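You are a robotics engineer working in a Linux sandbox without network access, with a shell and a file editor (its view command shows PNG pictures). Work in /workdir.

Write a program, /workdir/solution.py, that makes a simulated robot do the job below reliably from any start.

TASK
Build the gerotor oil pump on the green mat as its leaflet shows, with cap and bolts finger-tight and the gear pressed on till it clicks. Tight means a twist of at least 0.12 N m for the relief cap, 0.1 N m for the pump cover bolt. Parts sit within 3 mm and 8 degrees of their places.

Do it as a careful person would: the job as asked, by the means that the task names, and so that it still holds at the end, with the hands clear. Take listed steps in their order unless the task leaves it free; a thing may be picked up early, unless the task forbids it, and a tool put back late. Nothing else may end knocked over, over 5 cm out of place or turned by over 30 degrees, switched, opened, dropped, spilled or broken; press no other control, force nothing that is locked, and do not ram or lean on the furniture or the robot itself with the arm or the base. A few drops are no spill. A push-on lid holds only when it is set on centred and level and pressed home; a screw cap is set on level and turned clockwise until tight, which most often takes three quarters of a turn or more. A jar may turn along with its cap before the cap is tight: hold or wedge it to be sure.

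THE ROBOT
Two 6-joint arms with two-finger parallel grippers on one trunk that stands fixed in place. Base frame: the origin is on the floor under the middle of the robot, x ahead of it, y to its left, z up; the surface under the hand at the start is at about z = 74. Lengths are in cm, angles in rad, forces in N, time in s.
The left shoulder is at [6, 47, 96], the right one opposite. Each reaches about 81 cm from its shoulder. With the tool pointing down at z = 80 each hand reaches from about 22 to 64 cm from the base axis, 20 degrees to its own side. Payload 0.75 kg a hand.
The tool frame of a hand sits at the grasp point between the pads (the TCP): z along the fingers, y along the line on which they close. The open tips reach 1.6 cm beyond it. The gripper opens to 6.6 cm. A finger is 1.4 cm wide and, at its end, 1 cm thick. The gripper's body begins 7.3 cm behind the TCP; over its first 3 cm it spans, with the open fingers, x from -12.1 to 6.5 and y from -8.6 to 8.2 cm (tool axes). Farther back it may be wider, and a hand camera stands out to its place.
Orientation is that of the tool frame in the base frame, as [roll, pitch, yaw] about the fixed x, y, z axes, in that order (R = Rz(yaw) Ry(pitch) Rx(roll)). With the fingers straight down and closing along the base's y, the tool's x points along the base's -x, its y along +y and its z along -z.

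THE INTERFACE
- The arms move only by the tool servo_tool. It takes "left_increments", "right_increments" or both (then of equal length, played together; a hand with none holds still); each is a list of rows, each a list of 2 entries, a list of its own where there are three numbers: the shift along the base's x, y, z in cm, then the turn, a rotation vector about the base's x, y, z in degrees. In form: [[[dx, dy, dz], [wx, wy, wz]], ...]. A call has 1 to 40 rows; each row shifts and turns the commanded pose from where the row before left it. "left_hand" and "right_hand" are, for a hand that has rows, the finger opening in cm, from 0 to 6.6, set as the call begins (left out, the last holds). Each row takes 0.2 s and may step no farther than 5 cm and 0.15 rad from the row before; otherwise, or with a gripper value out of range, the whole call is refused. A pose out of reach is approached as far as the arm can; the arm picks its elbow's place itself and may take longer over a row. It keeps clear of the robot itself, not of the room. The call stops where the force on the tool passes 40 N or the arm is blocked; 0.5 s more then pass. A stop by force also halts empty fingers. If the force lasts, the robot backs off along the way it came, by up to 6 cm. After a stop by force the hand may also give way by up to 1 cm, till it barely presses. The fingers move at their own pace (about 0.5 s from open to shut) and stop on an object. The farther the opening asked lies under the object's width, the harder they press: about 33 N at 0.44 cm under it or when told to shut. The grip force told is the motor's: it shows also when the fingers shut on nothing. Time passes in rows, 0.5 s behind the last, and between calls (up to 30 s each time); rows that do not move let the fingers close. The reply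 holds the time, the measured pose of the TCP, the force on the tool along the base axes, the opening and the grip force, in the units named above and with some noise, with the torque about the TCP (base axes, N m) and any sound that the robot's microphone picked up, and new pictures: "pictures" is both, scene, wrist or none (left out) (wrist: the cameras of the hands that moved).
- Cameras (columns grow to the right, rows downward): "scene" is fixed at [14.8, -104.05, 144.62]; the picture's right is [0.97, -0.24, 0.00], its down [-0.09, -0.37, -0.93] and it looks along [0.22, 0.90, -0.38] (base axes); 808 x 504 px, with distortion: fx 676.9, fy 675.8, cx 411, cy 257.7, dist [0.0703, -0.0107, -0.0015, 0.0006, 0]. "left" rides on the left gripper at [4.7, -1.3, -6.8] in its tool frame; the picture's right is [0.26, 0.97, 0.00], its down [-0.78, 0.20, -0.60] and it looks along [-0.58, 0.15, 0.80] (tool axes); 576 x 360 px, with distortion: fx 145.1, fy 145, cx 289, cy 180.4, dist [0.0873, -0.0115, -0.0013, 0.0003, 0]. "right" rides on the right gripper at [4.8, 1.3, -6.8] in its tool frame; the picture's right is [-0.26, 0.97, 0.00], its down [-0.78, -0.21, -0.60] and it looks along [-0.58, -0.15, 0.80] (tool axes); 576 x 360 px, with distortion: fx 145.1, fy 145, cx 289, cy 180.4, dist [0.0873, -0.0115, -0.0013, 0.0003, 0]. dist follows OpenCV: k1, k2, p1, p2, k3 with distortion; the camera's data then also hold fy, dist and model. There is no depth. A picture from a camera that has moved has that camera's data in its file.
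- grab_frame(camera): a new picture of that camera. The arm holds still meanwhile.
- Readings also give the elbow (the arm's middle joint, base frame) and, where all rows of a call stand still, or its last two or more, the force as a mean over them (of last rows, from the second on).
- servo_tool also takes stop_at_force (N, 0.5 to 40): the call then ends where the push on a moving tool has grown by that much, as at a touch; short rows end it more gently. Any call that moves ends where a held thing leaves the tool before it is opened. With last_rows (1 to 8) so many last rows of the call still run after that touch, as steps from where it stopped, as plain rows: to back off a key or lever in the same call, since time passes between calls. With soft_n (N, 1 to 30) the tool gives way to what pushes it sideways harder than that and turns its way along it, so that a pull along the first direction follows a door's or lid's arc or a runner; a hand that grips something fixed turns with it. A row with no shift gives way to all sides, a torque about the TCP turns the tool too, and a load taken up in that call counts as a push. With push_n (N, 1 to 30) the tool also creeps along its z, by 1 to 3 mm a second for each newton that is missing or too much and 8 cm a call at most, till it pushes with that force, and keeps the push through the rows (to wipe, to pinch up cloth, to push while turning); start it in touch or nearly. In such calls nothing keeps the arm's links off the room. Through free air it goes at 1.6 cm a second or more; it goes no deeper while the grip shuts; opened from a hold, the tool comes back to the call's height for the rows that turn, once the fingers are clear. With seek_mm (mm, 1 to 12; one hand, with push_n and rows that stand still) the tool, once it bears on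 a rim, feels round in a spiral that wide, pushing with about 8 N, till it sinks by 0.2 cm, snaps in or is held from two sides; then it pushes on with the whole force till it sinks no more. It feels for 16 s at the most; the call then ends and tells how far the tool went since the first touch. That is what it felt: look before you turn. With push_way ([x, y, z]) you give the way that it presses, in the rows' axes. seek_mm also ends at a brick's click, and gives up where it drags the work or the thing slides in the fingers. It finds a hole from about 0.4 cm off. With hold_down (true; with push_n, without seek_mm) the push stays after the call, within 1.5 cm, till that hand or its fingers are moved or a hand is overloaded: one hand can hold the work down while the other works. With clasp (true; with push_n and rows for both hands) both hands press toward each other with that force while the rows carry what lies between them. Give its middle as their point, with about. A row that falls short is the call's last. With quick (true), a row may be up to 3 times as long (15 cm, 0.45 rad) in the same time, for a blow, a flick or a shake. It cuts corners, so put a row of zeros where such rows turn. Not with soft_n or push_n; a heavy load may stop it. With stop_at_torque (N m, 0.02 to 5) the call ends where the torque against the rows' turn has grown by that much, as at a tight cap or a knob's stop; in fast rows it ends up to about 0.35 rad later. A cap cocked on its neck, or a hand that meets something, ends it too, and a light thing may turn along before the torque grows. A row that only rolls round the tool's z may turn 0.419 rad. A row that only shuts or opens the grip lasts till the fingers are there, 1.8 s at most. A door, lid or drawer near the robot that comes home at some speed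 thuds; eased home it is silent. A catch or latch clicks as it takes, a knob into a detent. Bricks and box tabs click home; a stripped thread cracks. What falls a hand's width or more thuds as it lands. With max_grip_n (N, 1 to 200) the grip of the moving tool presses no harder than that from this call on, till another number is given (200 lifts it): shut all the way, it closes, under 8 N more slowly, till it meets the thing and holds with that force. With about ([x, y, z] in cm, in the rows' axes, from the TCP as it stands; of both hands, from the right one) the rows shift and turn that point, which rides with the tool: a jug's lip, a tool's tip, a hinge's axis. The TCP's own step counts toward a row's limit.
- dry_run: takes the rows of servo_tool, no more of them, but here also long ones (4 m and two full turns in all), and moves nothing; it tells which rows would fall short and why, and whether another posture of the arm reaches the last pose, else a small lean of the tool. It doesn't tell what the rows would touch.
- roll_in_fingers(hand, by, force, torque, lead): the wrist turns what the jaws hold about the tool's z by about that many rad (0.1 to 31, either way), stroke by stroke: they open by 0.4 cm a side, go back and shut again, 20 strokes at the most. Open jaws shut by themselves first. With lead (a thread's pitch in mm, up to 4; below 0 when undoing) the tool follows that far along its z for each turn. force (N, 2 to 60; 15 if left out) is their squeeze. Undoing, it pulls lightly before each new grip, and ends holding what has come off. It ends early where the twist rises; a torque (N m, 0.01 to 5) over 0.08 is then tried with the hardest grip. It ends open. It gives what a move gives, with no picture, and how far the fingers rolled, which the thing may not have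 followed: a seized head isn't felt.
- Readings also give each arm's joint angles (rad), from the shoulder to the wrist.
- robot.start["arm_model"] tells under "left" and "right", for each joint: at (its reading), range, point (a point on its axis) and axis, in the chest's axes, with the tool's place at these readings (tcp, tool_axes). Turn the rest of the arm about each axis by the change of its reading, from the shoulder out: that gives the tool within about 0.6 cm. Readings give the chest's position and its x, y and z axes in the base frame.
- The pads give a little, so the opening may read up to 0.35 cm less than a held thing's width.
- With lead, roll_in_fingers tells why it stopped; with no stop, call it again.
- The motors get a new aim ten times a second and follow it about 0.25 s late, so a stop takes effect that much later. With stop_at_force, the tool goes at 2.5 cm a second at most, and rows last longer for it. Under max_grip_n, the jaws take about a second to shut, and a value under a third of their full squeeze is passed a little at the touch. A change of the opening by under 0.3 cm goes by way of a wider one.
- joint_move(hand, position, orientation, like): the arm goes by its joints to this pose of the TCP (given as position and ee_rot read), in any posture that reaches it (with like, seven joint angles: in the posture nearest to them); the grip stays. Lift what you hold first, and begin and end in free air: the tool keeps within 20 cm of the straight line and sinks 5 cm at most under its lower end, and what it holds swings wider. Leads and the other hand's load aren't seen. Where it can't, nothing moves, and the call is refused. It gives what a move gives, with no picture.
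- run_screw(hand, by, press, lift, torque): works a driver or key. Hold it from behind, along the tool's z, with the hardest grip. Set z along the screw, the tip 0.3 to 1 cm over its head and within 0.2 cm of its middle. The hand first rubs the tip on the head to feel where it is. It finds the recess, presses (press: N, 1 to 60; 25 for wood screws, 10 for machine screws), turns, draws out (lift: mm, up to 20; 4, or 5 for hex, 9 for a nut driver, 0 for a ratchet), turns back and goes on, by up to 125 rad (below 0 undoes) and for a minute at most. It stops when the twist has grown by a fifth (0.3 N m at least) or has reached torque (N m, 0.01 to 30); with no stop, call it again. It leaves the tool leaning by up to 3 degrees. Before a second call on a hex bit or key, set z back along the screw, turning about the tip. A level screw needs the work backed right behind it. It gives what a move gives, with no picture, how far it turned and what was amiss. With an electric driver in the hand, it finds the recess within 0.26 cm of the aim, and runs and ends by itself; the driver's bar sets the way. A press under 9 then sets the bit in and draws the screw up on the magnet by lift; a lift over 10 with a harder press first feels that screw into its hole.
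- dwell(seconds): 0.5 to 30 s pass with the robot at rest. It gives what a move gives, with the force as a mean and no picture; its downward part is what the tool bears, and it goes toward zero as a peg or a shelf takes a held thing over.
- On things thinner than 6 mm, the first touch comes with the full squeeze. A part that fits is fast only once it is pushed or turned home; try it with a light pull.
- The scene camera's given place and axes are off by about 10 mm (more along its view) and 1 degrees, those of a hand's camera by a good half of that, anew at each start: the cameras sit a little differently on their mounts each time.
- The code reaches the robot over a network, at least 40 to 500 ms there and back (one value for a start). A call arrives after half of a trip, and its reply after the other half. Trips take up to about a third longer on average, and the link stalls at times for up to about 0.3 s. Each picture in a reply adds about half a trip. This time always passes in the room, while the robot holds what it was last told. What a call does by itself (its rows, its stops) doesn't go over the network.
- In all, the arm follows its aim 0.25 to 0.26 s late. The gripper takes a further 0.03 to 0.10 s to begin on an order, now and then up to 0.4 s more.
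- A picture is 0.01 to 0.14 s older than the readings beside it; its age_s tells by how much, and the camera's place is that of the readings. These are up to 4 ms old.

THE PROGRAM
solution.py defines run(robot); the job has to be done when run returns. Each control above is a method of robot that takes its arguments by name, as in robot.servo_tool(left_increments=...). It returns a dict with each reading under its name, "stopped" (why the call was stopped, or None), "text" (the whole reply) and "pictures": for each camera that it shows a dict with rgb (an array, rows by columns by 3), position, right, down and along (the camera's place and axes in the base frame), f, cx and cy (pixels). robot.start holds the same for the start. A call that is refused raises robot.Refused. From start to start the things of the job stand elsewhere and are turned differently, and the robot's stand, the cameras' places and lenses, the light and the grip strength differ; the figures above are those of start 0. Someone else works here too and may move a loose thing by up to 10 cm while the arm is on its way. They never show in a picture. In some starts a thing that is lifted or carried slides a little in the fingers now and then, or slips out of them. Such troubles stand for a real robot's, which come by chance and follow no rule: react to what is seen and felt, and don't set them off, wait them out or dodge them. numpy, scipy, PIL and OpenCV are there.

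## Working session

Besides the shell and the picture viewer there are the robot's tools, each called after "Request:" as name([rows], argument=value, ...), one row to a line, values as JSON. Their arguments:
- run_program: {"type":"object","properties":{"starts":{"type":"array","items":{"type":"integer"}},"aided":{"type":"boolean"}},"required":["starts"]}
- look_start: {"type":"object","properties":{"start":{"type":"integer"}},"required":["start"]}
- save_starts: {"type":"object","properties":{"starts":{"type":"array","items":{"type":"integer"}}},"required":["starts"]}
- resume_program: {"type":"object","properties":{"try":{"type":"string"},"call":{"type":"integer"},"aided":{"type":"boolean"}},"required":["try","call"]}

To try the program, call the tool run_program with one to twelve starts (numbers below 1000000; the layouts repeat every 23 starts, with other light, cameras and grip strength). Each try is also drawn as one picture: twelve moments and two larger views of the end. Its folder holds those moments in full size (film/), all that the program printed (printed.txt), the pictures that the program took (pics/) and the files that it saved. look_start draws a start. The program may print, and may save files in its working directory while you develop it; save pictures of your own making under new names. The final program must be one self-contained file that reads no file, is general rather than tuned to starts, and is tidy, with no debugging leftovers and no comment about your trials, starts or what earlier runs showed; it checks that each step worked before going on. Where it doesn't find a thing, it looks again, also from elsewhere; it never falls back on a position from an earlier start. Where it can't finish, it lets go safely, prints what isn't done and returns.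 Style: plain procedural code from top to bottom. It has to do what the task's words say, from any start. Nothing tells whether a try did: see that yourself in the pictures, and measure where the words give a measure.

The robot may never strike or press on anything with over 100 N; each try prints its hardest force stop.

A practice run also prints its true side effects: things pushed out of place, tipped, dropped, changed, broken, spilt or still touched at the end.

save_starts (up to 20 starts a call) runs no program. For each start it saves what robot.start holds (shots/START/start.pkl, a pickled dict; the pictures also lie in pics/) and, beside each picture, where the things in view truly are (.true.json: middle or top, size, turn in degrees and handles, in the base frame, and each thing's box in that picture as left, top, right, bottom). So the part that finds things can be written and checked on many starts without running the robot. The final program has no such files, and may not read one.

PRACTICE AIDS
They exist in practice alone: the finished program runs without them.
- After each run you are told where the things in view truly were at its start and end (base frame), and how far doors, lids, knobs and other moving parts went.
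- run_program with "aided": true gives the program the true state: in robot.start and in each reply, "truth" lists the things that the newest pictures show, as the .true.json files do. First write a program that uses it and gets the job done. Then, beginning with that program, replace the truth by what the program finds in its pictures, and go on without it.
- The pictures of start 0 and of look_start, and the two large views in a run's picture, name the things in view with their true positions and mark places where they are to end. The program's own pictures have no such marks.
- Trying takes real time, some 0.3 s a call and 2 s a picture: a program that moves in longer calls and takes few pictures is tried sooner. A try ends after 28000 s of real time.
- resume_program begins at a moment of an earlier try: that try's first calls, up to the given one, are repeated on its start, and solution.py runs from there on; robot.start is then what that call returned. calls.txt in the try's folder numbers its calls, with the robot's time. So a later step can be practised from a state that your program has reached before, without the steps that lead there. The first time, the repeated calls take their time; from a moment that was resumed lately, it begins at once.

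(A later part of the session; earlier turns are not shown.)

```bash
cd /workdir; cat src/s7_plan.py
```

```text
# ---------------------------------------------------------------- reach and room

REACH = 59.0
CORNERS = np.array([(x, side * y, z) for side in (-1, 1) for x, y, z in ((7, 2.8, -6.5), (-12.3, 3, -9.5), (0, 8.7, -7.2))])


def tilt_of(tools):
    return np.arccos(np.clip(-tools[..., 2, 2], -1, 1))


def awkwardness(hand, tools):
    """A cost for each of any number of tool poses; endless where the arm can't go or the gripper meets the mat."""
    stretch, joints = postures(hand, tools)
    twist, pitch, roll = np.abs(joints[..., 3]), joints[..., 4], np.abs(joints[..., 5])
    lowest = tools[..., 2, 3] + (tools[..., 2, :3] @ CORNERS.T).min(-1)
    possible = (stretch < REACH) & (stretch > 24) & (pitch > 0.25) & (pitch < 2) & (twist < 1.9) & (roll < 2.4)
    possible &= (lowest > MAT + 0.8) & (joints[..., 1] < 1.18)
    cost = 2 * tilt_of(tools) + 0.4 * twist + 0.2 * roll + 2 * np.maximum(0, 0.6 - pitch) + 0.1 * np.maximum(0, stretch - 56)
    cost += 10 * np.maximum(0, joints[..., 1] - 1.1)
    return np.where(possible, cost, np.inf)


def raised(hand, tool, height):
    """The tool so much higher, and drawn toward the shoulder if it would be out of reach there."""
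    tool = frame(UP * height) @ tool
    stretch, joints = postures(hand, tool)
    return frame(-1.1 * max(0.0, stretch - REACH - 0.4) * heading(-joints[0])) @ tool


def points_on(names):
    return np.vstack([np.zeros((0, 3))] + [carry(where(name), shape_of(name)["edges"][::3, :3]) for name in names])


def standing(skip=()):
    """The things that are known and not in a hand."""
    return [name for name in THINGS if known(name) and name not in skip and world["parent"][name] not in HANDS]


def obstacles(skip=()):
    return np.vstack([world["walls"], points_on(standing(skip))])


def room_round(tool, boxes, points):
    """The least distance from boxes in the tool's frame to the points."""
    local = carry(inverse(tool), points)
    local = local[(np.abs(local - (-2, 0, -7)) < (14, 12, 17)).all(1), None]
    outside = np.maximum(np.maximum(boxes[:, :, 0] - local, local - boxes[:, :, 1]), 0)
    return np.sqrt((outside ** 2).sum(2).min(initial=81))


def best_of(hand, tools, costs, boxes, points, onward=None):
    """The cost and the index of the best of these tool poses, with heed to the room round the gripper,
    also on its way through any onward shifts."""
    costs, best = costs + awkwardness(hand, tools), (np.inf, None)
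    for index in np.argsort(costs)[:150]:
        if costs[index] >= best[0]:
            break
        shifts = np.zeros((1, 3)) if onward is None else np.linspace(0, onward[index], 1 + int(np.ceil(length(onward[index]))))
        room = min(room_round(frame(shift) @ tools[index], boxes, points) for shift in shifts)
        cost = costs[index] + 0.5 / min(room + 1e-6, 2) - 0.25
        if room > 0.25 and cost < best[0]:
            best = cost, index
    return best


def travel(hand, goal, opening=None):
    """Goes up, across and down to a pose in free air, no higher than it takes to clear everything on the way."""
    arm, start, points = world[hand], where(hand), obstacles()
    boxes = gripper_boxes(max(arm["opening"], opening or 0))
    for name in children_of(hand):
        outline = carry(world["pose"][name], shape_of(name)["edges"][:, :3])
        boxes = np.vstack([boxes, np.c_[outline.min(0), outline.max(0)][None]])
    ways = []
    for level in max(start[2, 3], goal[2, 3]) + np.arange(0, 14, 1.5):
        ends = [raised(hand, pose, level - pose[2, 3]) for pose in (start, goal)]
        joints = [joints_for(hand, pose) for pose in ends]
        if joints[0] is None or joints[1] is None:
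            continue
        tools = np.array([forward(arm["chain"], step + arm["error"])[0] for step in np.linspace(*joints, 16)])
        lowest = tools[:, 2, 3] + (tools[:, None, 2, :3, None] * boxes).min(3).sum(2).min(1)
        room = min(lowest.min() - MAT, *(room_round(tool, boxes, points) for tool in tools))
        ways.append((room - 0.03 * level, level, ends))
        if room > 1.5:
            break
    if not ways:
        raise RuntimeError(f"the {hand} arm has no way to go")
    _, level, ends = max(ways, key=lambda way: way[0])
    if level > start[2, 3] + 0.5:
        move(hand, ends[0], pace=1.5)
    if level > goal[2, 3] + 0.5:
        move(hand, ends[1], opening=opening)
    move(hand, goal, pace=2.5 if level <= goal[2, 3] + 0.5 else 1.5, opening=opening)


def side_of(hand):
    return 1 if hand == "left" else -1


def park(hand):
    travel(hand, tool_pose((24, 34 * side_of(hand), MAT + 30), -0.7 * side_of(hand)))


def call_on(hand):
    """Only one arm is over the mat at a time."""
    if world["working"] != hand:
        park(HANDS[hand == "left"])
        world["working"] = hand

# ---------------------------------------------------------------- grips and places

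TILTS = np.array([0, 0.13, 0.25, 0.36, 0.47, 0.58, 0.69, 0.8])
# For each kind: the fingertips' height on it, its width there, the hand's facings, and the cost of fitting it aslant.
HOLDS = {"outer rotor": (0.75, 5.5, range(0, 360, 20), 12), "inner rotor": (2.1, 1.2, range(0, 360, 20), 4),
         "plunger": (0.85, 1.2, range(0, 360, 20), 5), "spring": (1.35, 1.1, range(0, 360, 20), 4),
         "gear": (1.05, 2.18, range(0, 360, 20), 4), "cap": (0.5, 2.17, range(0, 360, 60), 6),
         "bolt": (0.6, 1.3, range(0, 360, 60), 4), "cover": (0.85, 2.76, range(0, 360, 15), 4),
         "body": (1.6, 1.1, (), 0)}
# Masses in kg, and the moment in kg cm, with that of the arm itself, that a shoulder lifts with some to spare.
MASSES, STRENGTH = {"body": 0.35, "outer rotor": 0.14, "inner rotor": 0.12, "gear": 0.12, "cover": 0.11}, 143.0


def lying(pose):
    return pose[2, 2] < 0.7


def grips_of(name, pose):
    """The tool's poses, in the part's own frame, for all grips on a part that rests as this pose does."""
    height, _, facings, _ = HOLDS[kind_of(name)]
    holds = [(UP * height, facing, tilt) for facing in np.radians(facings) for tilt in TILTS]
    if name == "body":
        holds = [(heading(angle) * (3.43 + ECCENTRIC * np.cos(angle) / 2) + UP * height, angle + side * np.pi / 2, tilt)
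                 for angle in np.radians([-90, 40, 48, 56, 124, 132, 140]) for side in (-1, 1) for tilt in TILTS]
    if lying(pose):
        above = np.arctan2(pose[2, 1], pose[2, 0])
        holds = [(UP * height, above + np.pi * (side > 0), side * (lean_of(pose) - tilt)) for side in (-1, 1) for tilt in TILTS]
    grips = np.array([tool_pose(point + 0.35 * abs(np.sin(tilt)) * UP + 0.3 * np.sin(tilt) * heading(facing), facing, tilt)
                      for point, facing, tilt in holds])
    tools = pose @ grips
    lowest = tools[:, 2, 3] + tools[:, 2, :3] @ TIP - 0.5 * np.abs(tools[:, 2, 0])
    grips[:, :3, 3] += np.maximum(0, MAT + 0.15 - lowest)[:, None] * pose[2, :3]
    return grips


def opening_for(name):
    return min(WIDE, HOLDS[kind_of(name)][1] + 1.4)


def drags_for(hand, name, tools):
    """How far a part has to be drawn toward the shoulder before that is strong enough to lift it with each of these grips."""
    shoulder = world[hand]["chain"]["points"][1, :2]
    wrist, tips = (np.linalg.norm(tools[..., :2, 3] - back * tools[..., :2, 2] - shoulder, axis=-1) for back in (WRIST, 0))
    elbow = ARM / 2 * np.sin(postures(hand, tools)[1][..., 1] + 0.2)
    moment = 1.17 * elbow + 1.14 * wrist + 0.53 * tips + MASSES.get(name, 0) * from_shoulder(hand, where(name)[:3, 3])[0]
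    return (moment - STRENGTH) / 2.4


def inward(hand, name):
    return -heading(from_shoulder(hand, where(name)[:3, 3])[1])


def free_run(hand, name):
    """How far a part can be drawn over the mat toward the shoulder without meeting another."""
    steps = np.arange(0, 13, 0.5)
    places = np.array([frame(step * inward(hand, name)) @ where(name) for step in steps])
    room = clearances(name, places, obstacles([name] + children_of(name)))
    return steps[np.cumprod(room > min(1.2, room[0] - 0.01)).sum() - 1] * (world["parent"][name] is None)


def lane_of(hand, name, least=1):
    """Points on a part all along the way that it has to be drawn before it can be lifted."""
    tools = where(name) @ grips_of(name, where(name))
    drag = drags_for(hand, name, tools)[np.isfinite(awkwardness(hand, tools))].min(initial=12)
    return np.vstack([points_on([name]) + step * inward(hand, name) for step in np.arange(0, max(drag + 1, least))])


def loose_near(points, distance, skip):
    """The loose parts within a level distance of any of the points, the nearest first."""
    gaps = {name: clearances(name, where(name)[None], points)[0] for name in children_of(None) if name in SEATS and name != skip}
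    return [name for name in sorted(gaps, key=gaps.get) if gaps[name] < distance]


def best_grip(hand, name, grips, costs):
    drags, run = drags_for(hand, name, where(name) @ grips), free_run(hand, name)
    costs = costs + 0.25 * np.maximum(0, drags + 1) + np.where(drags < run + 2.5, np.maximum(0, drags - run), np.inf)
    points = obstacles([name] + children_of(name) + [world["parent"][name]])
    onward = np.clip(drags, 0, run)[:, None] * inward(hand, name)
    return best_of(hand, where(name) @ grips, costs, gripper_boxes(opening_for(name)), points, onward)


def pump_at(site):
    """Points on the finished pump."""
    return carry(site, np.vstack([shape_of(name)["edges"][::5, :3] + seat for name, seat in {"body": 0, **SEATS}.items()]))


def hemmed_in(site):
    """The loose parts that neither hand would get at with the finished pump at this site."""
    def free(hand, name):
        tools, points = where(name) @ grips_of(name, where(name)), np.vstack([obstacles([name, "body"]), pump_at(site)])
        return best_of(hand, tools, 0, gripper_boxes(opening_for(name)) + (-0.3, 0.3), points)[1] is not None
    return [name for name in children_of(None) if name in SEATS and not any(free(hand, name) for hand in HANDS)]


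def seats_of(name):
    """The poses on the body, as it is believed to be, in which a part may end up."""
    x, y, z = SEATS[name]
    yaws = np.arange(18) * np.pi / 9
    if name == "inner rotor":
        yaws = 1.25 * yaw_of(world["pose"]["outer rotor"]) + np.arange(4) * np.pi / 2
    if name == "cover":
        yaws = (0, np.pi)
    return np.array([upright(x, y, z, yaw) for yaw in yaws])


def fitting_costs(name, grips):
    """How awkward it is for the main hand to fit a part with each of these grips."""
    cost = HOLDS[kind_of(name)][3] * tilt_of(grips)
    if world["parent"].get("outer rotor") != "body" and name != "outer rotor":
        return cost
    return cost + awkwardness(world["main"], (where("body") @ seats_of(name))[:, None] @ grips).min(0)


def headroom(points):
    """How far points on the mat lie from the leaflet at the height of the gripper's body."""
    return cKDTree(world["walls"][np.abs(world["walls"][:, 2] - MAT - 15) < 2, :2]).query(points)[0]


def site_costs(hand, places):
    """How ill a hand can work from straight above on a body at each of these places."""
    points = (places @ np.array([[*SEATS[name], 1] for name in ("cap", "bolt 1", "bolt 2", "gear")]).T)[:, :2].transpose(0, 2, 1)
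    far = np.linalg.norm(points - world[hand]["chain"]["points"][1, :2], axis=2)
    free = headroom(points).min(1)
    cost = 0.25 * np.maximum(0, far.max(1) - 53) + 0.2 * np.maximum(0, 34 - far.min(1)) + 0.3 * np.maximum(0, 16 - free)
    return np.where((far.max(1) < 57) & (far.min(1) > 26) & (free > 13.5), cost, 12 + far.max(1) / 4)


def place_costs(name, places):
    """What it would still take to fit a part that rested, in like manner, at each of these places."""
    hand = world["main"]
    if name == "body":
        return site_costs(hand, places)
    grips = grips_of(name, places[0])
    costs = (awkwardness(hand, places[:, None] @ grips) + fitting_costs(name, grips)).min(1)
    costs += 0.3 * np.maximum(0, 18 - headroom(places[:, :2, 3]))
    return np.minimum(costs, 12 + np.linalg.norm(places[:, :2, 3] - world[hand]["chain"]["points"][1, :2], axis=1) / 4)


def footprints(name, places):
    outline = shape_of(name)["edges"][:, :3] @ places[0, :3, :3].T
    outline = outline[np.argmax(outline[:, :2] @ ring(1, count=20).T, axis=0)] @ places[0, :3, :3]
    return (places[:, :2, :3] @ np.vstack([outline, outline / 2]).T + places[:, :2, 3:]).transpose(0, 2, 1)


def clearances(name, places, points):
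    return cKDTree(points[:, :2]).query(footprints(name, places))[0].min(1)


def mat_places(name, rest):
    """A grid of places wholly on the green mat for a part that rests like this pose."""
    pose, half = world["mat"]
    steps = [np.linspace(-size, size, int(size / 0.9)) for size in half]
    spots = np.array([pose @ frame((x, y, 0)) for x in steps[0] for y in steps[1]])
    turns = np.array([upright(0, 0, rest[2, 3] - MAT, yaw) @ frame(axes=rest) for yaw in np.arange(12) * np.pi / 6])
    places = (spots[:, None] @ turns).reshape(-1, 4, 4)
    inside = np.abs((footprints(name, places) - pose[:2, 3]) @ pose[:2, :2]) < half - (1.5 if name == "body" else 0.5)
    return places[inside.all((1, 2))]


def can_stand(name):
    return kind_of(name) not in ("bolt", "inner rotor")


def free_places(name, keep_clear=np.zeros((0, 3))):
    """Places on the mat with room for a part, upright or as it lies, each with what it would cost to go on from there."""
    pose, others = where(name), np.vstack([points_on(standing([name] + children_of(name))), keep_clear])
    rests = [upright(0, 0, MAT)] * can_stand(name)
    if lying(pose) or (not rests and world["parent"][name] in HANDS):
        rests.append(frame(UP * (MAT - points_on([name])[:, 2].min())) @ pose)
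    found, costs = [np.zeros((0, 4, 4))], [np.zeros(0)]
    for rest in rests:
        places = mat_places(name, rest)
        room = clearances(name, places, others)
        if (room > 2.6).any():
            found.append(places[room > 2.6])
            costs.append(place_costs(name, found[-1]) + 2.5 / np.minimum(room[room > 2.6], 6))
    places = np.concatenate(found)
    return places, np.concatenate(costs) + 0.015 * np.linalg.norm(places[:, :3, 3] - pose[:3, 3], axis=1)


def best_place(hand, name, grip, places, costs):
    return best_of(hand, places @ grip, costs, gripper_boxes(opening_for(name)), obstacles([name] + children_of(name)))


def best_shift(name, keep_clear=np.zeros((0, 3))):
    """(cost, hand, grip, place) for the best way to set a part down elsewhere."""
    (places, costs), grips, best = free_places(name, keep_clear), grips_of(name, where(name)), (np.inf, None, None, None)
    for hand in HANDS:
        onward = (awkwardness(hand, places[:, None] @ grips) + costs[:, None]).min(0, initial=np.inf)
        for _ in range(4):
            cost, index = best_grip(hand, name, grips, onward)
            if index is None or cost >= best[0]:
                break
            rest_cost, place = best_place(hand, name, grips[index], places, costs)
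            cost += rest_cost - onward[index] + 0.5 * (hand != world["main"])
            if cost < best[0]:
                best = cost, hand, grips[index], places[place]
            onward[index] = np.inf
    return best


def best_site(hand, bother=1.5):
    """(cost, place, parts in the way) for where this hand had best build the pump, if it is such a bother to move the body."""
    places = np.concatenate([where("body")[None], mat_places("body", upright(0, 0, MAT))])
    elsewhere = np.arange(len(places)) > 0
    needed = np.where(elsewhere, 2.7, 2.0)
    costs = site_costs(hand, places) + np.where(clearances("body", places, points_on(["rack"])) > needed, 0, np.inf)
    loose = [name for name in standing(["body", "rack"]) if world["parent"][name] is None]
    blocked = np.array([clearances("body", places, points_on([name])) < needed for name in loose]).reshape(len(loose), len(places))
    costs += 1.5 * blocked.sum(0) + bother * elsewhere
    best = np.argmin(costs)
    return costs[best], places[best], [name for name, hit in zip(loose, blocked[:, best]) if hit]


def choose_arm():
    """The arm that builds the pump is the one that gets best at the rack, the parts and a site for the body."""
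    costs = {}
    for hand in HANDS:
        costs[hand] = best_site(hand)[0]
        for name in SEATS:
            grips = grips_of(name, where(name))
            cost = (awkwardness(hand, where(name) @ grips) + HOLDS[kind_of(name)][3] * tilt_of(grips)).min()
            costs[hand] += min(cost, 30 if name in RACK_HOLES else 3)
    world["main"] = min(HANDS, key=costs.get)
```

```bash
cd /workdir; cat src/s8_find.py
```

```text
# ---------------------------------------------------------------- finding things

TOP_CELL = 0.2
GREEN, GREY, BRASS, RED = range(4)
PAINTS = {"cap": BRASS, "plunger": BRASS, "bolt": BRASS, "spring": RED}
# The turn in degrees after which a kind looks the same, and how it may lie when it has fallen over: lean and roll.
PERIODS = {"outer rotor": 72, "inner rotor": 90, "cover": 180, "cap": 60, "bolt": 60, "gear": 15, "plunger": 1, "spring": 1}
FALLEN = {"plunger": [(90, 0)], "spring": [(90, 0)], "cap": [(90, 30)], "bolt": [(73, 0), (102, 30)],
          "inner rotor": [(90, 45), (103, 45)]}
SURVEY = [((36, 15, 20), 0.0), ((49, 18, 19), 0.0), ((56, 21, 19), 0.33)]


def picture_by(hand):
    return hand_view(hand, pause(hand, pictures="wrist")["pictures"][hand])


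def measure_all(view):
    """The things that a picture shows where they are believed to be."""
    names = sorted(filter(known, THINGS), key=lambda name: -prominence(view, name))
    found = [name for name in names if measure(view, name)]
    return found + [name for name in names if name not in found and set(children_of(name)) & set(found) and measure(view, name)]


def look(hand):
    return measure_all(picture_by(hand))


def paint_of(name):
    return PAINTS.get(kind_of(name), GREY)


def ramp(value, low, high):
    return np.clip((value - low) / (high - low), 0, 1)


def hues(colours):
    """The logarithms of red over green and of blue over green."""
    return np.log((np.maximum(colours[..., ::2], 0) + 4.0) / (np.maximum(colours[..., 1:2], 0) + 4.0))


def colour_cast(pictures):
    """The hues that grey has in a camera."""
    colours = np.vstack([picture["rgb"][:150:3, ::3].reshape(-1, 3) for picture in pictures])
    found, cast = hues(colours[(colours.min(1) > 60) & (colours.max(1) < 245)]), np.zeros(2)
    for _ in range(5):
        cast = np.median(found[np.linalg.norm(found - cast, axis=1) < 0.2], axis=0)
    return cast


def painted(view):
    """For each pixel, how much it looks like the green mat, grey metal, brass and the red spring."""
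    if "paint" not in view:
        red, blue = (hues(view["tone"]) - world[view["hand"]]["cast"]).transpose(2, 0, 1)
        ruddy = ramp(red + 0.35 * np.minimum(blue, 0), 0.15, 0.35)
        brass = ramp(blue, -0.2, -0.45) * ramp(red, -0.12, -0.02) * (1 - ruddy)
        grey = ramp(red, -0.21, -0.11) * (1 - np.maximum(brass, ruddy))
        view["paint"] = np.float32(np.dstack([ramp(red, -0.12, -0.2) * ramp(blue, 0.06, 0.0), grey, brass, ruddy]))
    return view["paint"]


def disc(size):
    return cv2.getStructuringElement(cv2.MORPH_ELLIPSE, (size, size))


def from_above(view, centre, half):
    """The picture's paints laid out on a level square just over the mat, with the cells that are in clear sight,
    those that show the green mat, and those within its outline."""
    camera = where(view["hand"]) @ inverse(view["back"])
    steps = np.arange(-half, half, TOP_CELL)
    x, y = np.meshgrid(centre[0] + steps, centre[1] + steps)
    grid = np.dstack([x, y, np.full_like(x, MAT + 1)])
    points = carry(inverse(camera), grid)
    pixels = project(view, points)
    seen = in_sight(view, points, pixels) & (np.linalg.norm(points, axis=2) < 14 + 1.1 * (camera[2, 3] - MAT))
    seen = cv2.erode(seen.astype(np.float32), disc(5))
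    paint = sample(painted(view), pixels, cv2.INTER_LINEAR)
    _, patches, sizes, _ = cv2.connectedComponentsWithStats(cv2.erode(np.uint8(paint[..., GREEN] * seen > 0.5), disc(3)))
    green, within = (patches > 0) & (sizes[patches, cv2.CC_STAT_AREA] > 12 / TOP_CELL ** 2), np.zeros_like(seen)
    if green.any():
        cv2.fillConvexPoly(within, cv2.convexHull(cv2.findNonZero(np.uint8(green))), 1)
    return {"grid": grid, "eye": camera[:3, 3], "paint": paint, "seen": seen, "green": green, "within": within}


def cells_of(top, name, pose):
    """The cells of a view from above that a thing covers."""
    rays = carry(pose, shape_of(name)["bulk"]) - top["eye"]
    spots = top["eye"] + rays * np.minimum((MAT + 1 - top["eye"][2]) / np.minimum(rays[:, 2:], -1e-3), 3)
    return np.rint((spots - top["grid"][0, 0])[:, :2] / TOP_CELL).astype(int)


def likeness(top, signed, name, pose, reach=7):
    """How well a thing's silhouette, shifted by some cells, covers its paint and no more; and the pose so shifted.
    The signed cells are 1 on its paint, -1 on any other, and 0 where that can't be told."""
    cells = cells_of(top, name, pose)
    low = cells.min(0) - 6
    mask = np.zeros((cells.max(0) + 7 - low)[::-1], np.float32)
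    mask[cells[:, 1] - low[1], cells[:, 0] - low[0]] = 1
    mask = cv2.morphologyEx(mask, cv2.MORPH_CLOSE, disc(3))
    band = cv2.dilate(mask, disc(9)) - cv2.dilate(mask, disc(3))
    window = cv2.warpAffine(signed, np.c_[np.eye(2), reach - low], (mask.shape[1] + 2 * reach, mask.shape[0] + 2 * reach))
    pattern = (mask / mask.sum() - band / band.sum()) / 2
    agree, told = (cv2.matchTemplate(*pair, cv2.TM_CCORR) for pair in ((window, pattern), (np.abs(window), np.abs(pattern))))
    _, score, _, shift = cv2.minMaxLoc(agree / (0.25 + 0.75 * told))
    return score, frame((*(np.array(shift) - reach) * TOP_CELL, 0)) @ pose


def rests_of(name, fallen):
    """Poses in which a thing may rest on the mat with its middle, or the rack with its spring, over the origin."""
    kind, rests = kind_of(name), []
    ways = [(0, 0)] * can_stand(name) + FALLEN.get(kind, []) * fallen
    for lean, roll in np.radians(ways):
        axes = turn((0, lean, 0)) @ turn(UP * roll)
        middle = RACK_HOLES["spring"][:3, 3] if name == "rack" else axes @ shape_of(name)["bulk"].mean(0)
        rest = frame((-middle[0], -middle[1], MAT - (shape_of(name)["edges"][:, :3] @ axes[2]).min()), axes)
        period, step = (360, 15) if lean else (PERIODS.get(kind, 360), 3 if name == "rack" else 9)
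        rests += [upright(0, 0, 0, yaw) @ rest for yaw in np.radians(np.arange(0, period, step))]
    return rests


def guesses_for(view, name, near, radius, fallen):
    """(likeness, pose) for the patches of a thing's paint that look the most like it, the best first."""
    top = from_above(view, near, radius + 8)
    free = np.ones_like(top["seen"])
    for other in THINGS:
        if known(other) and other not in [name] + children_of(name) and paint_of(other) == paint_of(name):
            cells = np.clip(cells_of(top, other, where(other)), 0, len(free) - 1)
            free[cells[:, 1], cells[:, 0]] = 0
    margin = 1 if paint_of(name) == GREY else 61 if fallen else 21
    shown = top["seen"] * cv2.erode(free, disc(5)) * cv2.dilate(top["within"], np.ones((margin, margin), np.uint8))
    signed = (2 * top["paint"][..., paint_of(name)] - 1) * shown
    beacon = "spring" if name == "rack" else name
    size = np.ptp(shape_of(beacon)["bulk"][:, :2], axis=0).min() / TOP_CELL
    paint = top["paint"][..., paint_of(beacon)] * shown
    peaks = cv2.GaussianBlur(paint, (0, 0), 0.35 * size) - 0.7 * cv2.GaussianBlur(paint, (0, 0), 0.8 * size)
    likely = (np.linalg.norm(top["grid"][..., :2] - near[:2], axis=2) < radius) & (peaks > 0.06)
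    rows, columns = np.nonzero(likely & (peaks == cv2.dilate(peaks, disc(9))))
    guesses, rests = [], rests_of(name, fallen)
    for index in np.argsort(-peaks[rows, columns])[:6]:
        place = frame((*top["grid"][rows[index], columns[index], :2], 0))
        guesses += sorted((likeness(top, signed, name, place @ rest) for rest in rests), key=lambda guess: -guess[0])[:5]
    return sorted((guess for guess in guesses if guess[0] > 0.45), key=lambda guess: -guess[0])[:10]


def suppose(name, pose):
    """Takes a thing that has just been spotted to be at about this pose."""
    stand(name, pose, (5, 0.2), 0.002 if can_stand(name) else 0.1)
    if name == "rack":
        for part, hole in RACK_HOLES.items():
            set_node(part, "rack", hole, [0.08, 0.08, 0.03, 0.003, 0.003, 0.05])


def paint_share(view, name, pose):
    """How much of a thing's upper part, at a pose in the camera, has the thing's paint."""
    bulk = shape_of(name)["bulk"]
    points = carry(pose, bulk[bulk[:, 2] > bulk[:, 2].max() - 0.3] * (0.7, 0.7, 1))
    pixels = project(view, points)
    return float(np.mean(sample(painted(view), pixels, cv2.INTER_LINEAR)[:, paint_of(name)] * in_sight(view, points, pixels)))


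def spot(view, name, near, radius, fallen=False):
    """Looks for a loose thing afresh, by its paint and its edges. Gives the best find's merit and pose."""
    before = {"pose": dict(world["pose"]), "parent": dict(world["parent"]), "spread": world["spread"].copy()}
    best = (0.0, None)
    for like, pose in guesses_for(view, name, near, radius, fallen):
        suppose(name, pose)
        fit = match(view, name, 3)
        if name == "rack":
            shares = [paint_share(view, part, fit["pose"] @ RACK_HOLES[part]) for part in ("spring", "bolt 1", "bolt 2")]
            like = min(shares[0], np.mean(shares[1:]))
        merit = (0.4 * like + 0.6 * fit["score"]) * (fit["strain"] < 20 and like > 0.33)
        if merit > best[0]:
            best = merit, pose
    world.update(before)
    return best


def detect(view, name, near, radius, fallen=False):
    """Tells whether a loose thing is spotted in the picture; if so, it is believed to be there."""
    merit, pose = spot(view, name, near, radius, fallen)
    if merit > 0.62:
        suppose(name, pose)
        measure(view, name, 3)
        measure(view, name, 3)
    return bool(merit > 0.62)


def measure_turned(view, name):
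    """Like measure, for a part that may have turned about its axis by any amount."""
    period = np.radians(PERIODS[kind_of(name)])
    count, scores = int(period * shape_of(name)["bounds"][1, 0] / 0.5) + 1, []
    doubt(name, [0, 0, 0, 0, 0, 0.1])
    for _ in range(count):
        scores.append(match(view, name)["score"])
        displace(name, upright(0, 0, 0, period / count))
    displace(name, upright(0, 0, 0, wrap(np.argmax(scores) * period / count, period) - period))
    return measure(view, name)


def dense_span(values):
    counts, steps = np.histogram(values, np.arange(values.min(), values.max() + 1, 0.5))
    return steps[np.flatnonzero(counts > 0.1 * counts.max())[[0, -1]]] + (0, 0.5)


def outline_mat(greens):
    """Takes the green mat's outline from the points seen on it, and fences off the leaflet behind it and the next mat."""
    pose, rack = upright(0, 0, MAT, yaw_of(where("rack"))), where("rack")[:3, 3]
    low, high = np.transpose([dense_span(values) for values in carry(inverse(pose), greens).T[:2]])
    pose, half = pose @ frame((*(low + high) / 2, 0)), (high - low) / 2
    back = -np.sign(carry(inverse(pose), rack)[1])
    profile = [(0.7, z) for z in range(9)] + [(1.3 + 0.725 * z, 8 + z) for z in range(27)]
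    leaflet = [(x, back * (half[1] + y), z) for x in np.arange(-40, 40, 1.5) for y, z in profile]
    profile = [(5, z) for z in range(8)] + [(x, 8.2) for x in np.arange(5, 25, 1.5)]
    other_kit = [(half[0] + x, y, z) for y in np.arange(-half[1], half[1], 1.5) for x, z in profile]
    world["mat"], world["walls"] = (pose, half), carry(pose, leaflet + other_kit)


def survey_poses(hand, aside=0.0):
    sign = side_of(hand)
    return [tool_pose((x, sign * y, MAT + z), sign * (aside - 0.15), tilt) for (x, y, z), tilt in SURVEY]


def green_points(view):
    top = from_above(view, where(view["hand"])[:3, 3], 34)
    return top["eye"] + (top["grid"][top["green"]][::7] - top["eye"]) * (1 + 1 / (top["eye"][2] - MAT - 1))


def review(views):
    """Goes through the pictures again, starting from the best guess so far, as the filter errs after large corrections."""
    joints = {hand: world[hand]["joints"] for hand in HANDS}
    for hand in HANDS:
        doubt_arm(hand)
    for name in children_of(None):
        suppose(name, upright(*where(name)[:2, 3], MAT, yaw_of(where(name))))
    for view in views:
        world[view["hand"]]["joints"] = view["joints"]
        set_node(view["hand"] + " play", view["hand"] + " joints", np.eye(4), PLAY)
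        view["things"] = [name for name in view["things"] if measure(view, name, 5)]
        view["green"] = green_points(view) if view["things"] else np.zeros((0, 3))
    for hand in HANDS:
        world[hand]["joints"] = joints[hand]
        set_node(hand + " play", hand + " joints", np.eye(4), PLAY)


def take_stock(view):
    """The things that a picture shows, known ones and new ones."""
    things = measure_all(view)
    if things or not any(known(name) and prominence(view, name) > 2 for name in THINGS):
        for name in THINGS:
            if not known(name) and name not in RACK_HOLES and (paint_of(name) == GREY or known("rack")):
                things += [name] * detect(view, name, where(view["hand"])[:3, 3], 30)
    return things


def survey():
    """Both hands calibrate their cameras and look over the mat until the whole kit is known."""
    views = []
    for hand in HANDS:
        aim_here(hand)
    for aside in (0.0, -0.6, 0.5):
        for hand in HANDS[::1 if world["working"] == "left" else -1]:
            call_on(hand)
            poses, pictures = survey_poses(hand, aside), [world["robot"].start["pictures"][hand]]
            if not aside:
                for pose in poses[::-1]:
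                    move(hand, pose, opening=WIDE)
                    pictures.append(pause(hand, pictures="wrist")["pictures"][hand])
                world[hand]["mount"] = find_mount(pictures, world[hand]["mount"], world[hand]["opening"])[0]
                world[hand]["cast"] = colour_cast(pictures)
            for pose in poses:
                move(hand, pose)
                views.append(picture_by(hand))
                views[-1]["things"] = take_stock(views[-1])
                review(views)
        if all(map(known, THINGS)) and all(sum(view["hand"] == hand for view in views if view["things"]) > 1 for hand in HANDS):
            return outline_mat(np.vstack([view["green"] for view in views]))
    raise RuntimeError("not found: " + (", ".join(name for name in THINGS if not known(name)) or "the kit, by one hand"))


def view_over(hand, point, distance, turned=0.0):
    """(cost, pose) for a hand to have a point in clear sight from this far, turned about so from its bearing."""
    facings = from_shoulder(hand, point)[1] + turned + np.array([0, -0.4, 0.4, -0.8, 0.8])
    sight = frame(TIP - (4.75 - 0.26 * distance, 0, 0.97 * distance - 6.75))
    tools = np.array([tool_pose(point, facing, tilt) @ sight for facing in facings for tilt in TILTS])
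    costs = np.repeat([0, 0.2, 0.2, 0.4, 0.4], len(TILTS))
    cost, index = best_of(hand, tools, costs, gripper_boxes(WIDE) + (-0.7, 0.7), obstacles())
    return cost, None if index is None else tools[index]


def view_of(point, distance, turned=0.0):
    """A picture of a point, by the main hand unless that is free and the other gets there much better; or None."""
    main = world["main"]
    hands = [main] if children_of(main) else HANDS
    views = [(*view_over(hand, point, distance, turned), hand) for hand in hands]
    _, pose, hand = min(views, key=lambda view: view[0] + 2.5 * (view[2] != world["working"]))
    if pose is None:
        return None
    call_on(hand)
    travel(hand, pose, None if children_of(hand) else WIDE)
    return picture_by(hand)


def top_of(name):
    return np.r_[where(name)[:2, 3], points_on([name] + children_of(name))[:, 2].max()]


def inspect(name):
    """Takes a close look at a loose part. If it isn't there, looks round about and then over the whole mat."""
    mat, half = world["mat"]
    sweep = [carry(mat, (x * half[0], y * half[1], 0)) for x, y in ((0.5, 0.5), (0.5, -0.5), (-0.5, -0.5), (-0.5, 0.5))]
    last = np.r_[where(name)[:2, 3], MAT]
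    for point, turned in [(None, 0), (last, 0.0), (last, 0.9), (last, -0.9)] + [(point, 0.0) for point in sweep]:
        if point is not None:
            view = view_of(point, 25, turned)
            if view is None or not look_for(view, name, point, 25):
                continue
        for distance in (12, 17):
            view = view_of(top_of(name), distance)
            if view is not None and look_for(view, name, where(name)[:3, 3], 12):
                return
    raise RuntimeError(f"the {name} was not found")


def look_for(view, name, near, radius):
    for other in THINGS:
        if other not in [name] + children_of(name):
            measure(view, other)
    return detect(view, name, near, radius, True)
```

```bash
cd /workdir; cat src/s9_job.py src/s9z_run.py
```

```text
# ---------------------------------------------------------------- handling a part

# The height on the body at which a part begins to enter, how far it is led in, and how far will do.
ENTRIES = {"outer rotor": (BODY_TOP, 0.55, 0.3), "inner rotor": (BODY_TOP, 1.4, 1.05), "plunger": (NECK_TOP, 0.6, 0.3),
           "spring": (NECK_TOP, 1.1, 0.5), "cap": (NECK_TOP + 0.5, 0.85, 0.3), "cover": (POCKET_FLOOR + SHAFT_TOP, 4.15, 3.75),
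           "bolt": (BODY_TOP + PLATE + 1.5, 0.8, 0.4), "gear": (POCKET_FLOOR + SHAFT_TOP, 1.9, 1.2)}


def expect(hand, name, shift):
    """Measures a thing that may have moved a little since it was last seen."""
    doubt(name, [shift, shift, 0, 0, 0, shift / 6], LEVEL)
    if name not in look(hand):
        raise RuntimeError(f"the {name} is not where it was")


def withdraw(hand, heights=(0.8, 4), pace=0.8):
    start = where(hand)
    for height in heights:
        move(hand, raised(hand, start, height), pace=pace)


def pick(hand, name, grip):
    def goal(height):
        return raised(hand, where(name) @ grip, height)
    tall = top_of(name)[2] - carry(goal(0), TIP)[2]
    call_on(hand)
    travel(hand, goal(tall + 2.5), opening_for(name))
    expect(hand, name, 0.15)
    move(hand, goal(min(tall, 1.3) + 0.6), pace=1)
    expect(hand, name, 0.03)
    settle(hand, goal(min(tall, 1.3) + 0.6), tolerance=0.1)
    if lower(hand, goal(0)) > 0.35:
        raise RuntimeError(f"the fingers met something on their way to the {name}")
    press(hand, 0)
    look(hand)
    pause(hand, 3, 0)
    width = HOLDS[kind_of(name)][1]
    if not 0.85 * width - 0.35 < world[hand]["opening"] < width + 0.45:
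        raise RuntimeError(f"the fingers did not get the {name}")
    drag = min(drags_for(hand, name, where(hand)), free_run(hand, name))
    attach(name, hand)
    pose = world["pose"][name]
    displace(name, inverse(pose) @ frame((0, -carry(pose @ grip, TIP)[1], 0)) @ pose)
    doubt(name, [0.04, 0.04, 0.02, 0.005, 0.005, 0.05], where(hand))
    look(hand)
    if drag > 0.3:
        move(hand, frame(drag * inward(hand, name)) @ where(hand), pace=0.7, free=False)
    world[hand]["sag"] = world[hand]["sag"] + 14 * MASSES.get(name, 0) * rates_at(hand, pose[:3, 3])[2] / STIFFNESS
    withdraw(hand, (0.6, 1.8, 3.2) if name in RACK_HOLES else (1.2, 3.5))


def check_hold(hand, name):
    """Measures the held part anew, as it may have slid or drooped in the fingers."""
    view = picture_by(hand)
    droop, spin = 0.03 if name in ("body", "cover") else 0.008, 0.04 if name in ("inner rotor", "cover") else 0.01
    for slide in (0.12, 0.5):
        doubt(name, [0.02, 0.02, slide, droop, droop, spin], LEVEL)
        if measure(view, name):
            break
        doubt(name, [0.2, 0.02, 0.2, 0.01, 0.1, 0.01], where(hand))
    return view


def let_go(hand, name, parent, pose):
    """Opens the fingers and draws back. The part is taken to come to rest at a pose on the parent."""
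    press(hand, 0)
    if parent is None:
        stand(name, pose, (0.3, 0.1), 0.002 + 0.05 * lying(pose))
    else:
        set_node(name, parent, pose, [0.04, 0.04, 0.15, 0.01, 0.01, 0.06])
    pause(hand, 3, world[hand]["opening"] + 1.3)
    withdraw(hand)


def put(hand, name, place):
    def goal(height):
        return raised(hand, place @ inverse(world["pose"][name]), height)
    travel(hand, goal(2))
    measure_all(check_hold(hand, name))
    if lower(hand, goal(-0.3)) > 0.9:
        raise RuntimeError(f"the {name} met something as it was set down")
    let_go(hand, name, None, frame((*where(name)[:2, 3], place[2, 3]), place))
    look(hand)


def set_down(hand, name):
    """Puts a held part on the best free place that the hand can reach with the grip that it has."""
    places, costs = free_places(name)
    index = best_place(hand, name, inverse(world["pose"][name]), places, costs)[1]
    if index is None:
        raise RuntimeError(f"there is no room to set the {name} down")
    put(hand, name, places[index])


def shift(name, plan):
    _, hand, grip, place = plan
    pick(hand, name, grip)
    put(hand, name, place)


def clear_away(names, keep_clear):
    """Moves the first of these parts that can be moved, to a place clear of the given points."""
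    for name in names:
        inspect(name)
        plan = best_shift(name, keep_clear)
        if plan[1]:
            return shift(name, plan)
    raise RuntimeError("there is no way to make room")


def make_room(name):
    """Moves a neighbour away from a part that can't be brought any nearer."""
    lane = lane_of(world["main"], name, 10)
    clear_away(loose_near(lane, 8, name), np.vstack([lane[::4] + 2 * heading(angle) for angle in range(6)]))


def place_body():
    """Sees to it that the body stands on the mat where the main hand can work on it from straight above."""
    bother = 1.5
    for _ in range(10):
        inspect("body")
        _, site, in_the_way = best_site(world["main"], bother)
        stays = length(gap(site, where("body"))) < 0.01
        lane = points_on(["body"]) if stays else lane_of(world["main"], "body")
        in_the_way += loose_near(lane, 1.3, "body")
        plan = None if in_the_way or stays else best_shift("body")
        if plan and plan[1]:
            site = plan[3]
        in_the_way = in_the_way or hemmed_in(site)
        if in_the_way:
            clear_away(in_the_way, np.vstack([pump_at(site), lane]))
        elif stays:
            return
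        elif plan[1]:
            shift("body", plan)
            bother += 1
        else:
            make_room("body")
    raise RuntimeError("the body could not be brought within reach")


def fetch(name):
    """Gets a part into the main hand, by way of a nearer place on the mat where that makes it easier to fit."""
    hand = world["main"]
    for _ in range(6):
        if world["parent"][name] is None:
            inspect(name)
        grips = grips_of(name, where(name))
        cost, index = best_grip(hand, name, grips, fitting_costs(name, grips))
        plan = best_shift(name) if cost > 2.5 else (np.inf, None, None, None)
        if index is not None and cost < plan[0] + 0.5:
            return pick(hand, name, grips[index])
        if plan[1] and (length(gap(plan[3], where(name))) > 1.5 or lying(where(name))):
            shift(name, plan)
        else:
            make_room(name)
    raise RuntimeError(f"the {name} could not be brought within reach")


def choose_seat(hand, name):
    """The way to turn the held part on the body that suits the arm and leaves the body in the camera's sight."""
    seats, (entry, depth, _) = seats_of(name), ENTRIES[kind_of(name)]
    tools = where("body") @ frame(UP * (entry - depth + 0.3 - SEATS[name][2])) @ seats @ inverse(world["pose"][name])
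    outward = where("body")[:3, :3] @ (*SEATS[name][:2], 0) / 5
    boxes = np.delete(gripper_boxes(opening_for(name)), [0, 4], axis=0)
    index = best_of(hand, tools, 0.3 + 0.3 * tools[:, :3, 0] @ outward, boxes, obstacles())[1]
    if index is None:
        raise RuntimeError(f"the {name} is held in a way in which it can't be fitted")
    return seats[index]


def insert(name):
    """Leads the held part into its seat, and tries again, a little to the side, where it bears on a rim."""
    hand, (entry, depth, enough) = world["main"], ENTRIES[kind_of(name)]
    chosen, offset, height = choose_seat(hand, name), np.zeros(3), entry

    def seat():
        return min(seats_of(name), key=lambda pose: length(gap(pose, chosen)))

    def goal(level):
        place = seat()
        if kind_of(name) == "bolt":
            holes = carry(world["pose"]["cover"], [(-EAR, 0, PLATE), (EAR, 0, PLATE)])
            place[:2, 3] += 0.7 * (holes[np.argmax(holes @ place[:3, 3])] - place[:3, 3])[:2]
        return where("body") @ frame(offset + UP * (level - place[2, 3])) @ place @ inverse(world["pose"][name])

    def foot():
        return carry(world["pose"][name], UP * shape_of(name)["bounds"][0, 2])
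    travel(hand, raised(hand, goal(entry), 2))
    view = check_hold(hand, name)
    doubt("body", [0.25, 0.25, 0, 0, 0, 0.04])
    if "body" not in measure_all(view):
        travel(hand, raised(hand, goal(entry) @ frame((-4, 0, 0)), 2))
        expect(hand, "body", 0.05)
        travel(hand, raised(hand, goal(entry), 2))
    move(hand, goal(entry + 0.5), pace=0.8)
    for attempt in range(5):
        for _ in range(3):
            settle(hand, goal(height + 0.4), foot())
            expect(hand, "body", 0.02)
            if length(miss_of(hand, goal(height), foot())[:2]) < 0.07:
                break
        height = entry - depth + lower(hand, goal(entry - depth), foot())
        if entry - height > enough:
            return seat()
        move(hand, goal(height + 0.6), pace=0.5)
        check_hold(hand, name)
        doubt("body", [0.1, 0.1, 0, 0, 0, 0.02])
        if name == "inner rotor":
            doubt("outer rotor", [0, 0, 0, 0, 0, 0.05])
        offset = 0.08 * np.sqrt(attempt) * heading(2.4 * attempt)
    raise RuntimeError(f"the {name} did not go in")
# ---------------------------------------------------------------- the steps of the leaflet

PITCH, FLAT = 0.14, np.pi / 3
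# How far above its seat a part stands before it is screwed or pressed home.
PROUD = {"cap": 0.7, "bolt": 0.8, "gear": 0.3}


def height_of(name):
    """How far a part stands above its seat or its hole in the rack."""
    return world["pose"][name][2, 3] - (SEATS[name][2] if world["parent"][name] == "body" else RACK_HOLES[name][2, 3])


def shows_home(view, name):
    """Whether a picture shows a part where it is believed to stand on the body or in the rack.
    Only its inner edges count, as the body's own outline looks like that of the cover or a rotor."""
    if not measure(view, world["parent"][name]):
        return False
    share = paint_share(view, name, view["back"] @ relate(view["hand"], name)[0])
    if name == "plunger":
        return share > 0.06
    if not measure_turned(view, name) or share < 0.3 or lean_of(world["pose"][name]) > 0.15:
        return False
    pose, edges = view["back"] @ relate(view["hand"], name)[0], edges_of(view, name)
    score = fit_pose(view, pose, edges[np.hypot(edges[:, 0], edges[:, 1]) < 2.4], 1e4 * np.eye(6), pose, (1.5,))["score"]
    return score > 0.42 and -0.3 < height_of(name) < 0.3 + 1.5 * PROUD.get(kind_of(name), 0)


def check_home(name, slack=0.05):
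    """Looks for a part in its seat or hole, give or take some slack, from where the hand is and then from elsewhere."""
    parent, pose = world["parent"][name], world["pose"][name]
    for turned in (None, 0.0, 1.2, -1.2):
        set_node(name, parent, pose, [slack, slack, 0.15 + slack, slack / 4, slack / 4, 0.06])
        if parent == "body":
            doubt("body", [0.15, 0.15, 0, 0, 0, 0.03])
        view = picture_by(world["working"]) if turned is None else view_of(top_of(name), 11, turned)
        if view is not None and shows_home(view, name):
            return True
    return False


def regain(name):
    """After a mishap, finds the body again, and then the part: in its seat, in the rack or somewhere on the mat."""
    doubt("body", [0.3, 0.3, 0, 0, 0, 0.06])
    view = view_of(top_of("body"), 15)
    if view is None or "body" not in measure_all(view):
        inspect("body") if children_of("body") else place_body()
    if world["parent"][name] in HANDS:
        return
    last, proud = where(name), frame(UP * PROUD.get(kind_of(name), 0))
    homes = {"body": proud @ seats_of(name)[0], "rack": RACK_HOLES.get(name), world["parent"][name]: world["pose"][name]}
    for parent in ("body", "rack"):
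        if homes.get(parent) is not None and length(gap(where(parent) @ homes[parent], last)[:2]) < 6:
            set_node(name, parent, homes[parent], np.zeros(6))
            if check_home(name, 0.2):
                return
    stand(name, upright(*last[:2, 3], MAT, yaw_of(last)), (1.0, 0.2))


def over_head(hand, name):
    """The tool straight over a part on the body, with the wrist's axis on the seat's, the fingers on two flats,
    and the camera above the body as far as the wrist allows."""
    outward = where("body")[:3, :3] @ (*SEATS[name][:2], 0)
    tips = carry(where("body"), SEATS[name] + UP * (height_of(name) + HOLDS[kind_of(name)][0]))
    bearing = from_shoulder(hand, tips)[1]
    facing = bearing + np.clip(wrap(np.arctan2(outward[1], outward[0]) - bearing), -1.8, 1.8) * outward.any()
    return tool_pose(tips, facing + wrap(yaw_of(where(name)) - facing, FLAT)) @ frame((0.25, 0, 0))


def reach_down(hand, name):
    call_on(hand)
    travel(hand, raised(hand, over_head(hand, name), 3.5), opening_for(name))
    expect(hand, "body", 0.15)
    move(hand, raised(hand, over_head(hand, name), 1.8), pace=1)
    expect(hand, "body", 0.03)
    settle(hand, raised(hand, over_head(hand, name), 1.8), tolerance=0.1)
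    if lower(hand, over_head(hand, name)) > 0.3:
        raise RuntimeError(f"the fingers met something on their way to the {name}")


def take_hold(hand, name):
    """Shuts the fingers on a part that stands on the body. Tells whether they have it where they should."""
    width = HOLDS[kind_of(name)][1]
    drive(hand, [pressing_aim(hand, 0)] * 3, 0)
    return width - 0.35 < world[hand]["opening"] < 1.12 * width


def release(hand, name):
    press(hand, 0)
    pause(hand, 3, opening_for(name))


def roll(hand, angle, pace=0.35, sink=0.0, **options):
    """Turns the wrist, counterclockwise from above, while the hand sinks by so much."""
    aim = world[hand]["aim"]
    change = ROLL * angle + np.linalg.solve(rates_at(hand), np.r_[-sink * UP, 0, 0, 0])
    return drive(hand, np.linspace(aim, aim + change, 2 + int(abs(angle) / pace))[1:], **options)


def twist_of(hand, reply):
    """The torque with which the hand turns clockwise."""
    return -float(np.dot(reply[hand + "_ft_torque"], world[hand]["read"][:3, 2]))


def tighten(hand):
    """Turns on in small steps. Tells whether the twist that the screw takes has come to well over finger-tight."""
    press(hand, 19)
    twists = []
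    for _ in range(12):
        twists.append(twist_of(hand, roll(hand, -0.02, 0.015)))
        if len(twists) > 2 and np.mean(twists[-3:]) > 0.21:
            return True
    return np.mean(twists[-5:]) > 0.17


def stroke(hand, name):
    """Turns a cap or bolt that is in the fingers by two thirds of a turn, or till it is tight, and tells if it is.
    The hand presses down on it so that the body doesn't turn along."""
    press(hand, 17)
    start = world[hand]["joints"][5]
    reply = roll(hand, -4 * FLAT, 0.105, 2 / 3 * PITCH, stop_at_torque=0.08)
    tight = (reply["stopped"] or twist_of(hand, reply) > 0.12) and tighten(hand)
    height = height_of(name) + (world[hand]["joints"][5] - start) * PITCH / (2 * np.pi)
    pose = frame(SEATS[name] + UP * max(height, 0)) @ upright(0, 0, 0, facing_of(where(hand)) - yaw_of(where("body")))
    set_node(name, "body", pose, [0.03, 0.03, 0.08, 0.003, 0.003, 0.1])
    return tight


def screw_in(name):
    hand, arm = world["main"], world[world["main"]]
    reach_down(hand, name)
    for _ in range(18):
        roll(hand, FLAT * np.floor((2.8 - arm["aim"][5]) / FLAT))
        gripped = take_hold(hand, name)
        tight = gripped and stroke(hand, name)
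        release(hand, name)
        if tight:
            withdraw(hand)
            if check_home(name) and height_of(name) < 0.35:
                return
            raise RuntimeError(f"the {name} is stuck above its seat")
        roll(hand, joints_for(hand, over_head(hand, name))[5] - arm["aim"][5])
        doubt("body", [0.15, 0.15, 0, 0, 0, 0.05])
        if not gripped:
            displace(name, upright(0, 0, 0.15, FLAT / 3))
        if gripped and "body" in look(hand):
            settle(hand, over_head(hand, name), tolerance=0.12, level=0.12, tries=3)
        else:
            reach_down(hand, name)
    raise RuntimeError(f"the {name} did not come tight")


def true_up(name):
    """Turns the cover on the shaft till its holes stand over those of the body."""
    hand = world["main"]
    for _ in range(4):
        if abs(wrap(yaw_of(world["pose"][name]), np.pi)) < 0.035:
            return
        reach_down(hand, name)
        miss = wrap(yaw_of(world["pose"][name]), np.pi)
        if take_hold(hand, name):
            turn_joints(hand, -miss * ROLL, free=False)
            displace(name, upright(0, 0, 0, -miss))
        release(hand, name)
        withdraw(hand)
        if not check_home(name):
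            break
    raise RuntimeError(f"the {name} is not in line with the body")


def press_on(name):
    """Presses the gear down its shaft till it clicks."""
    hand = world["main"]
    reach_down(hand, name)
    if take_hold(hand, name):
        for force in (8, 13, 18, 18):
            press(hand, force)
    release(hand, name)
    withdraw(hand)
    if "snap" not in world["heard"] or not check_home(name):
        raise RuntimeError(f"the {name} did not click")


def fit(name):
    """Does one step of the leaflet, from whatever state an earlier attempt at it has left."""
    if world["parent"][name] != "body":
        if world["parent"][name] != world["main"]:
            fetch(name)
        world["heard"] = ""
        seat = insert(name)
        let_go(world["main"], name, "body", frame(UP * PROUD.get(kind_of(name), 0)) @ seat)
        if not check_home(name):
            raise RuntimeError(f"the {name} is not seen in its seat")
    finish = {"cap": screw_in, "cover": true_up, "bolt": screw_in, "gear": press_on}.get(kind_of(name))
    if finish:
        finish(name)


def back_off(for_good=False):
    """After a mishap the hand lets go of anything that it isn't carrying and rises.
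    It sets down what it carries, unless that is a part which can't stand and will be tried again."""
    hand = world["working"]
    if hand is None:
        return
    press(hand, 0)
    pause(hand, 3, None if children_of(hand) else max(2.5, world[hand]["opening"] + 0.8))
    withdraw(hand, (2, 7), 1.5)
    for name in children_of(hand):
        if for_good or can_stand(name) or hand != world["main"] or lying(where(name)):
            set_down(hand, name)


def persist(step, *arguments):
    """Tries a step till it works, a few times at most."""
    for attempt in range(9):
        try:
            if attempt:
                back_off()
                if step is fit:
                    regain(*arguments)
            step(*arguments)
            return True
        except (RuntimeError, world["robot"].Refused) as trouble:
            print("Trouble:", trouble)
    return False


def run(robot):
    start_world(robot)
    steps = [("finding the kit", survey), ("choosing an arm", choose_arm), ("placing the body", place_body)]
    steps += [(f"fitting the {name}", fit, name) for name in SEATS]
    while steps and persist(*steps[0][1:]):
        steps.pop(0)
    if steps:
        persist(back_off, True)
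    if world["working"] is not None:
        persist(park, world["working"])
    print("Not done: " + ", ".join(step[0] for step in steps) + "." if steps else "The pump is built.")
```

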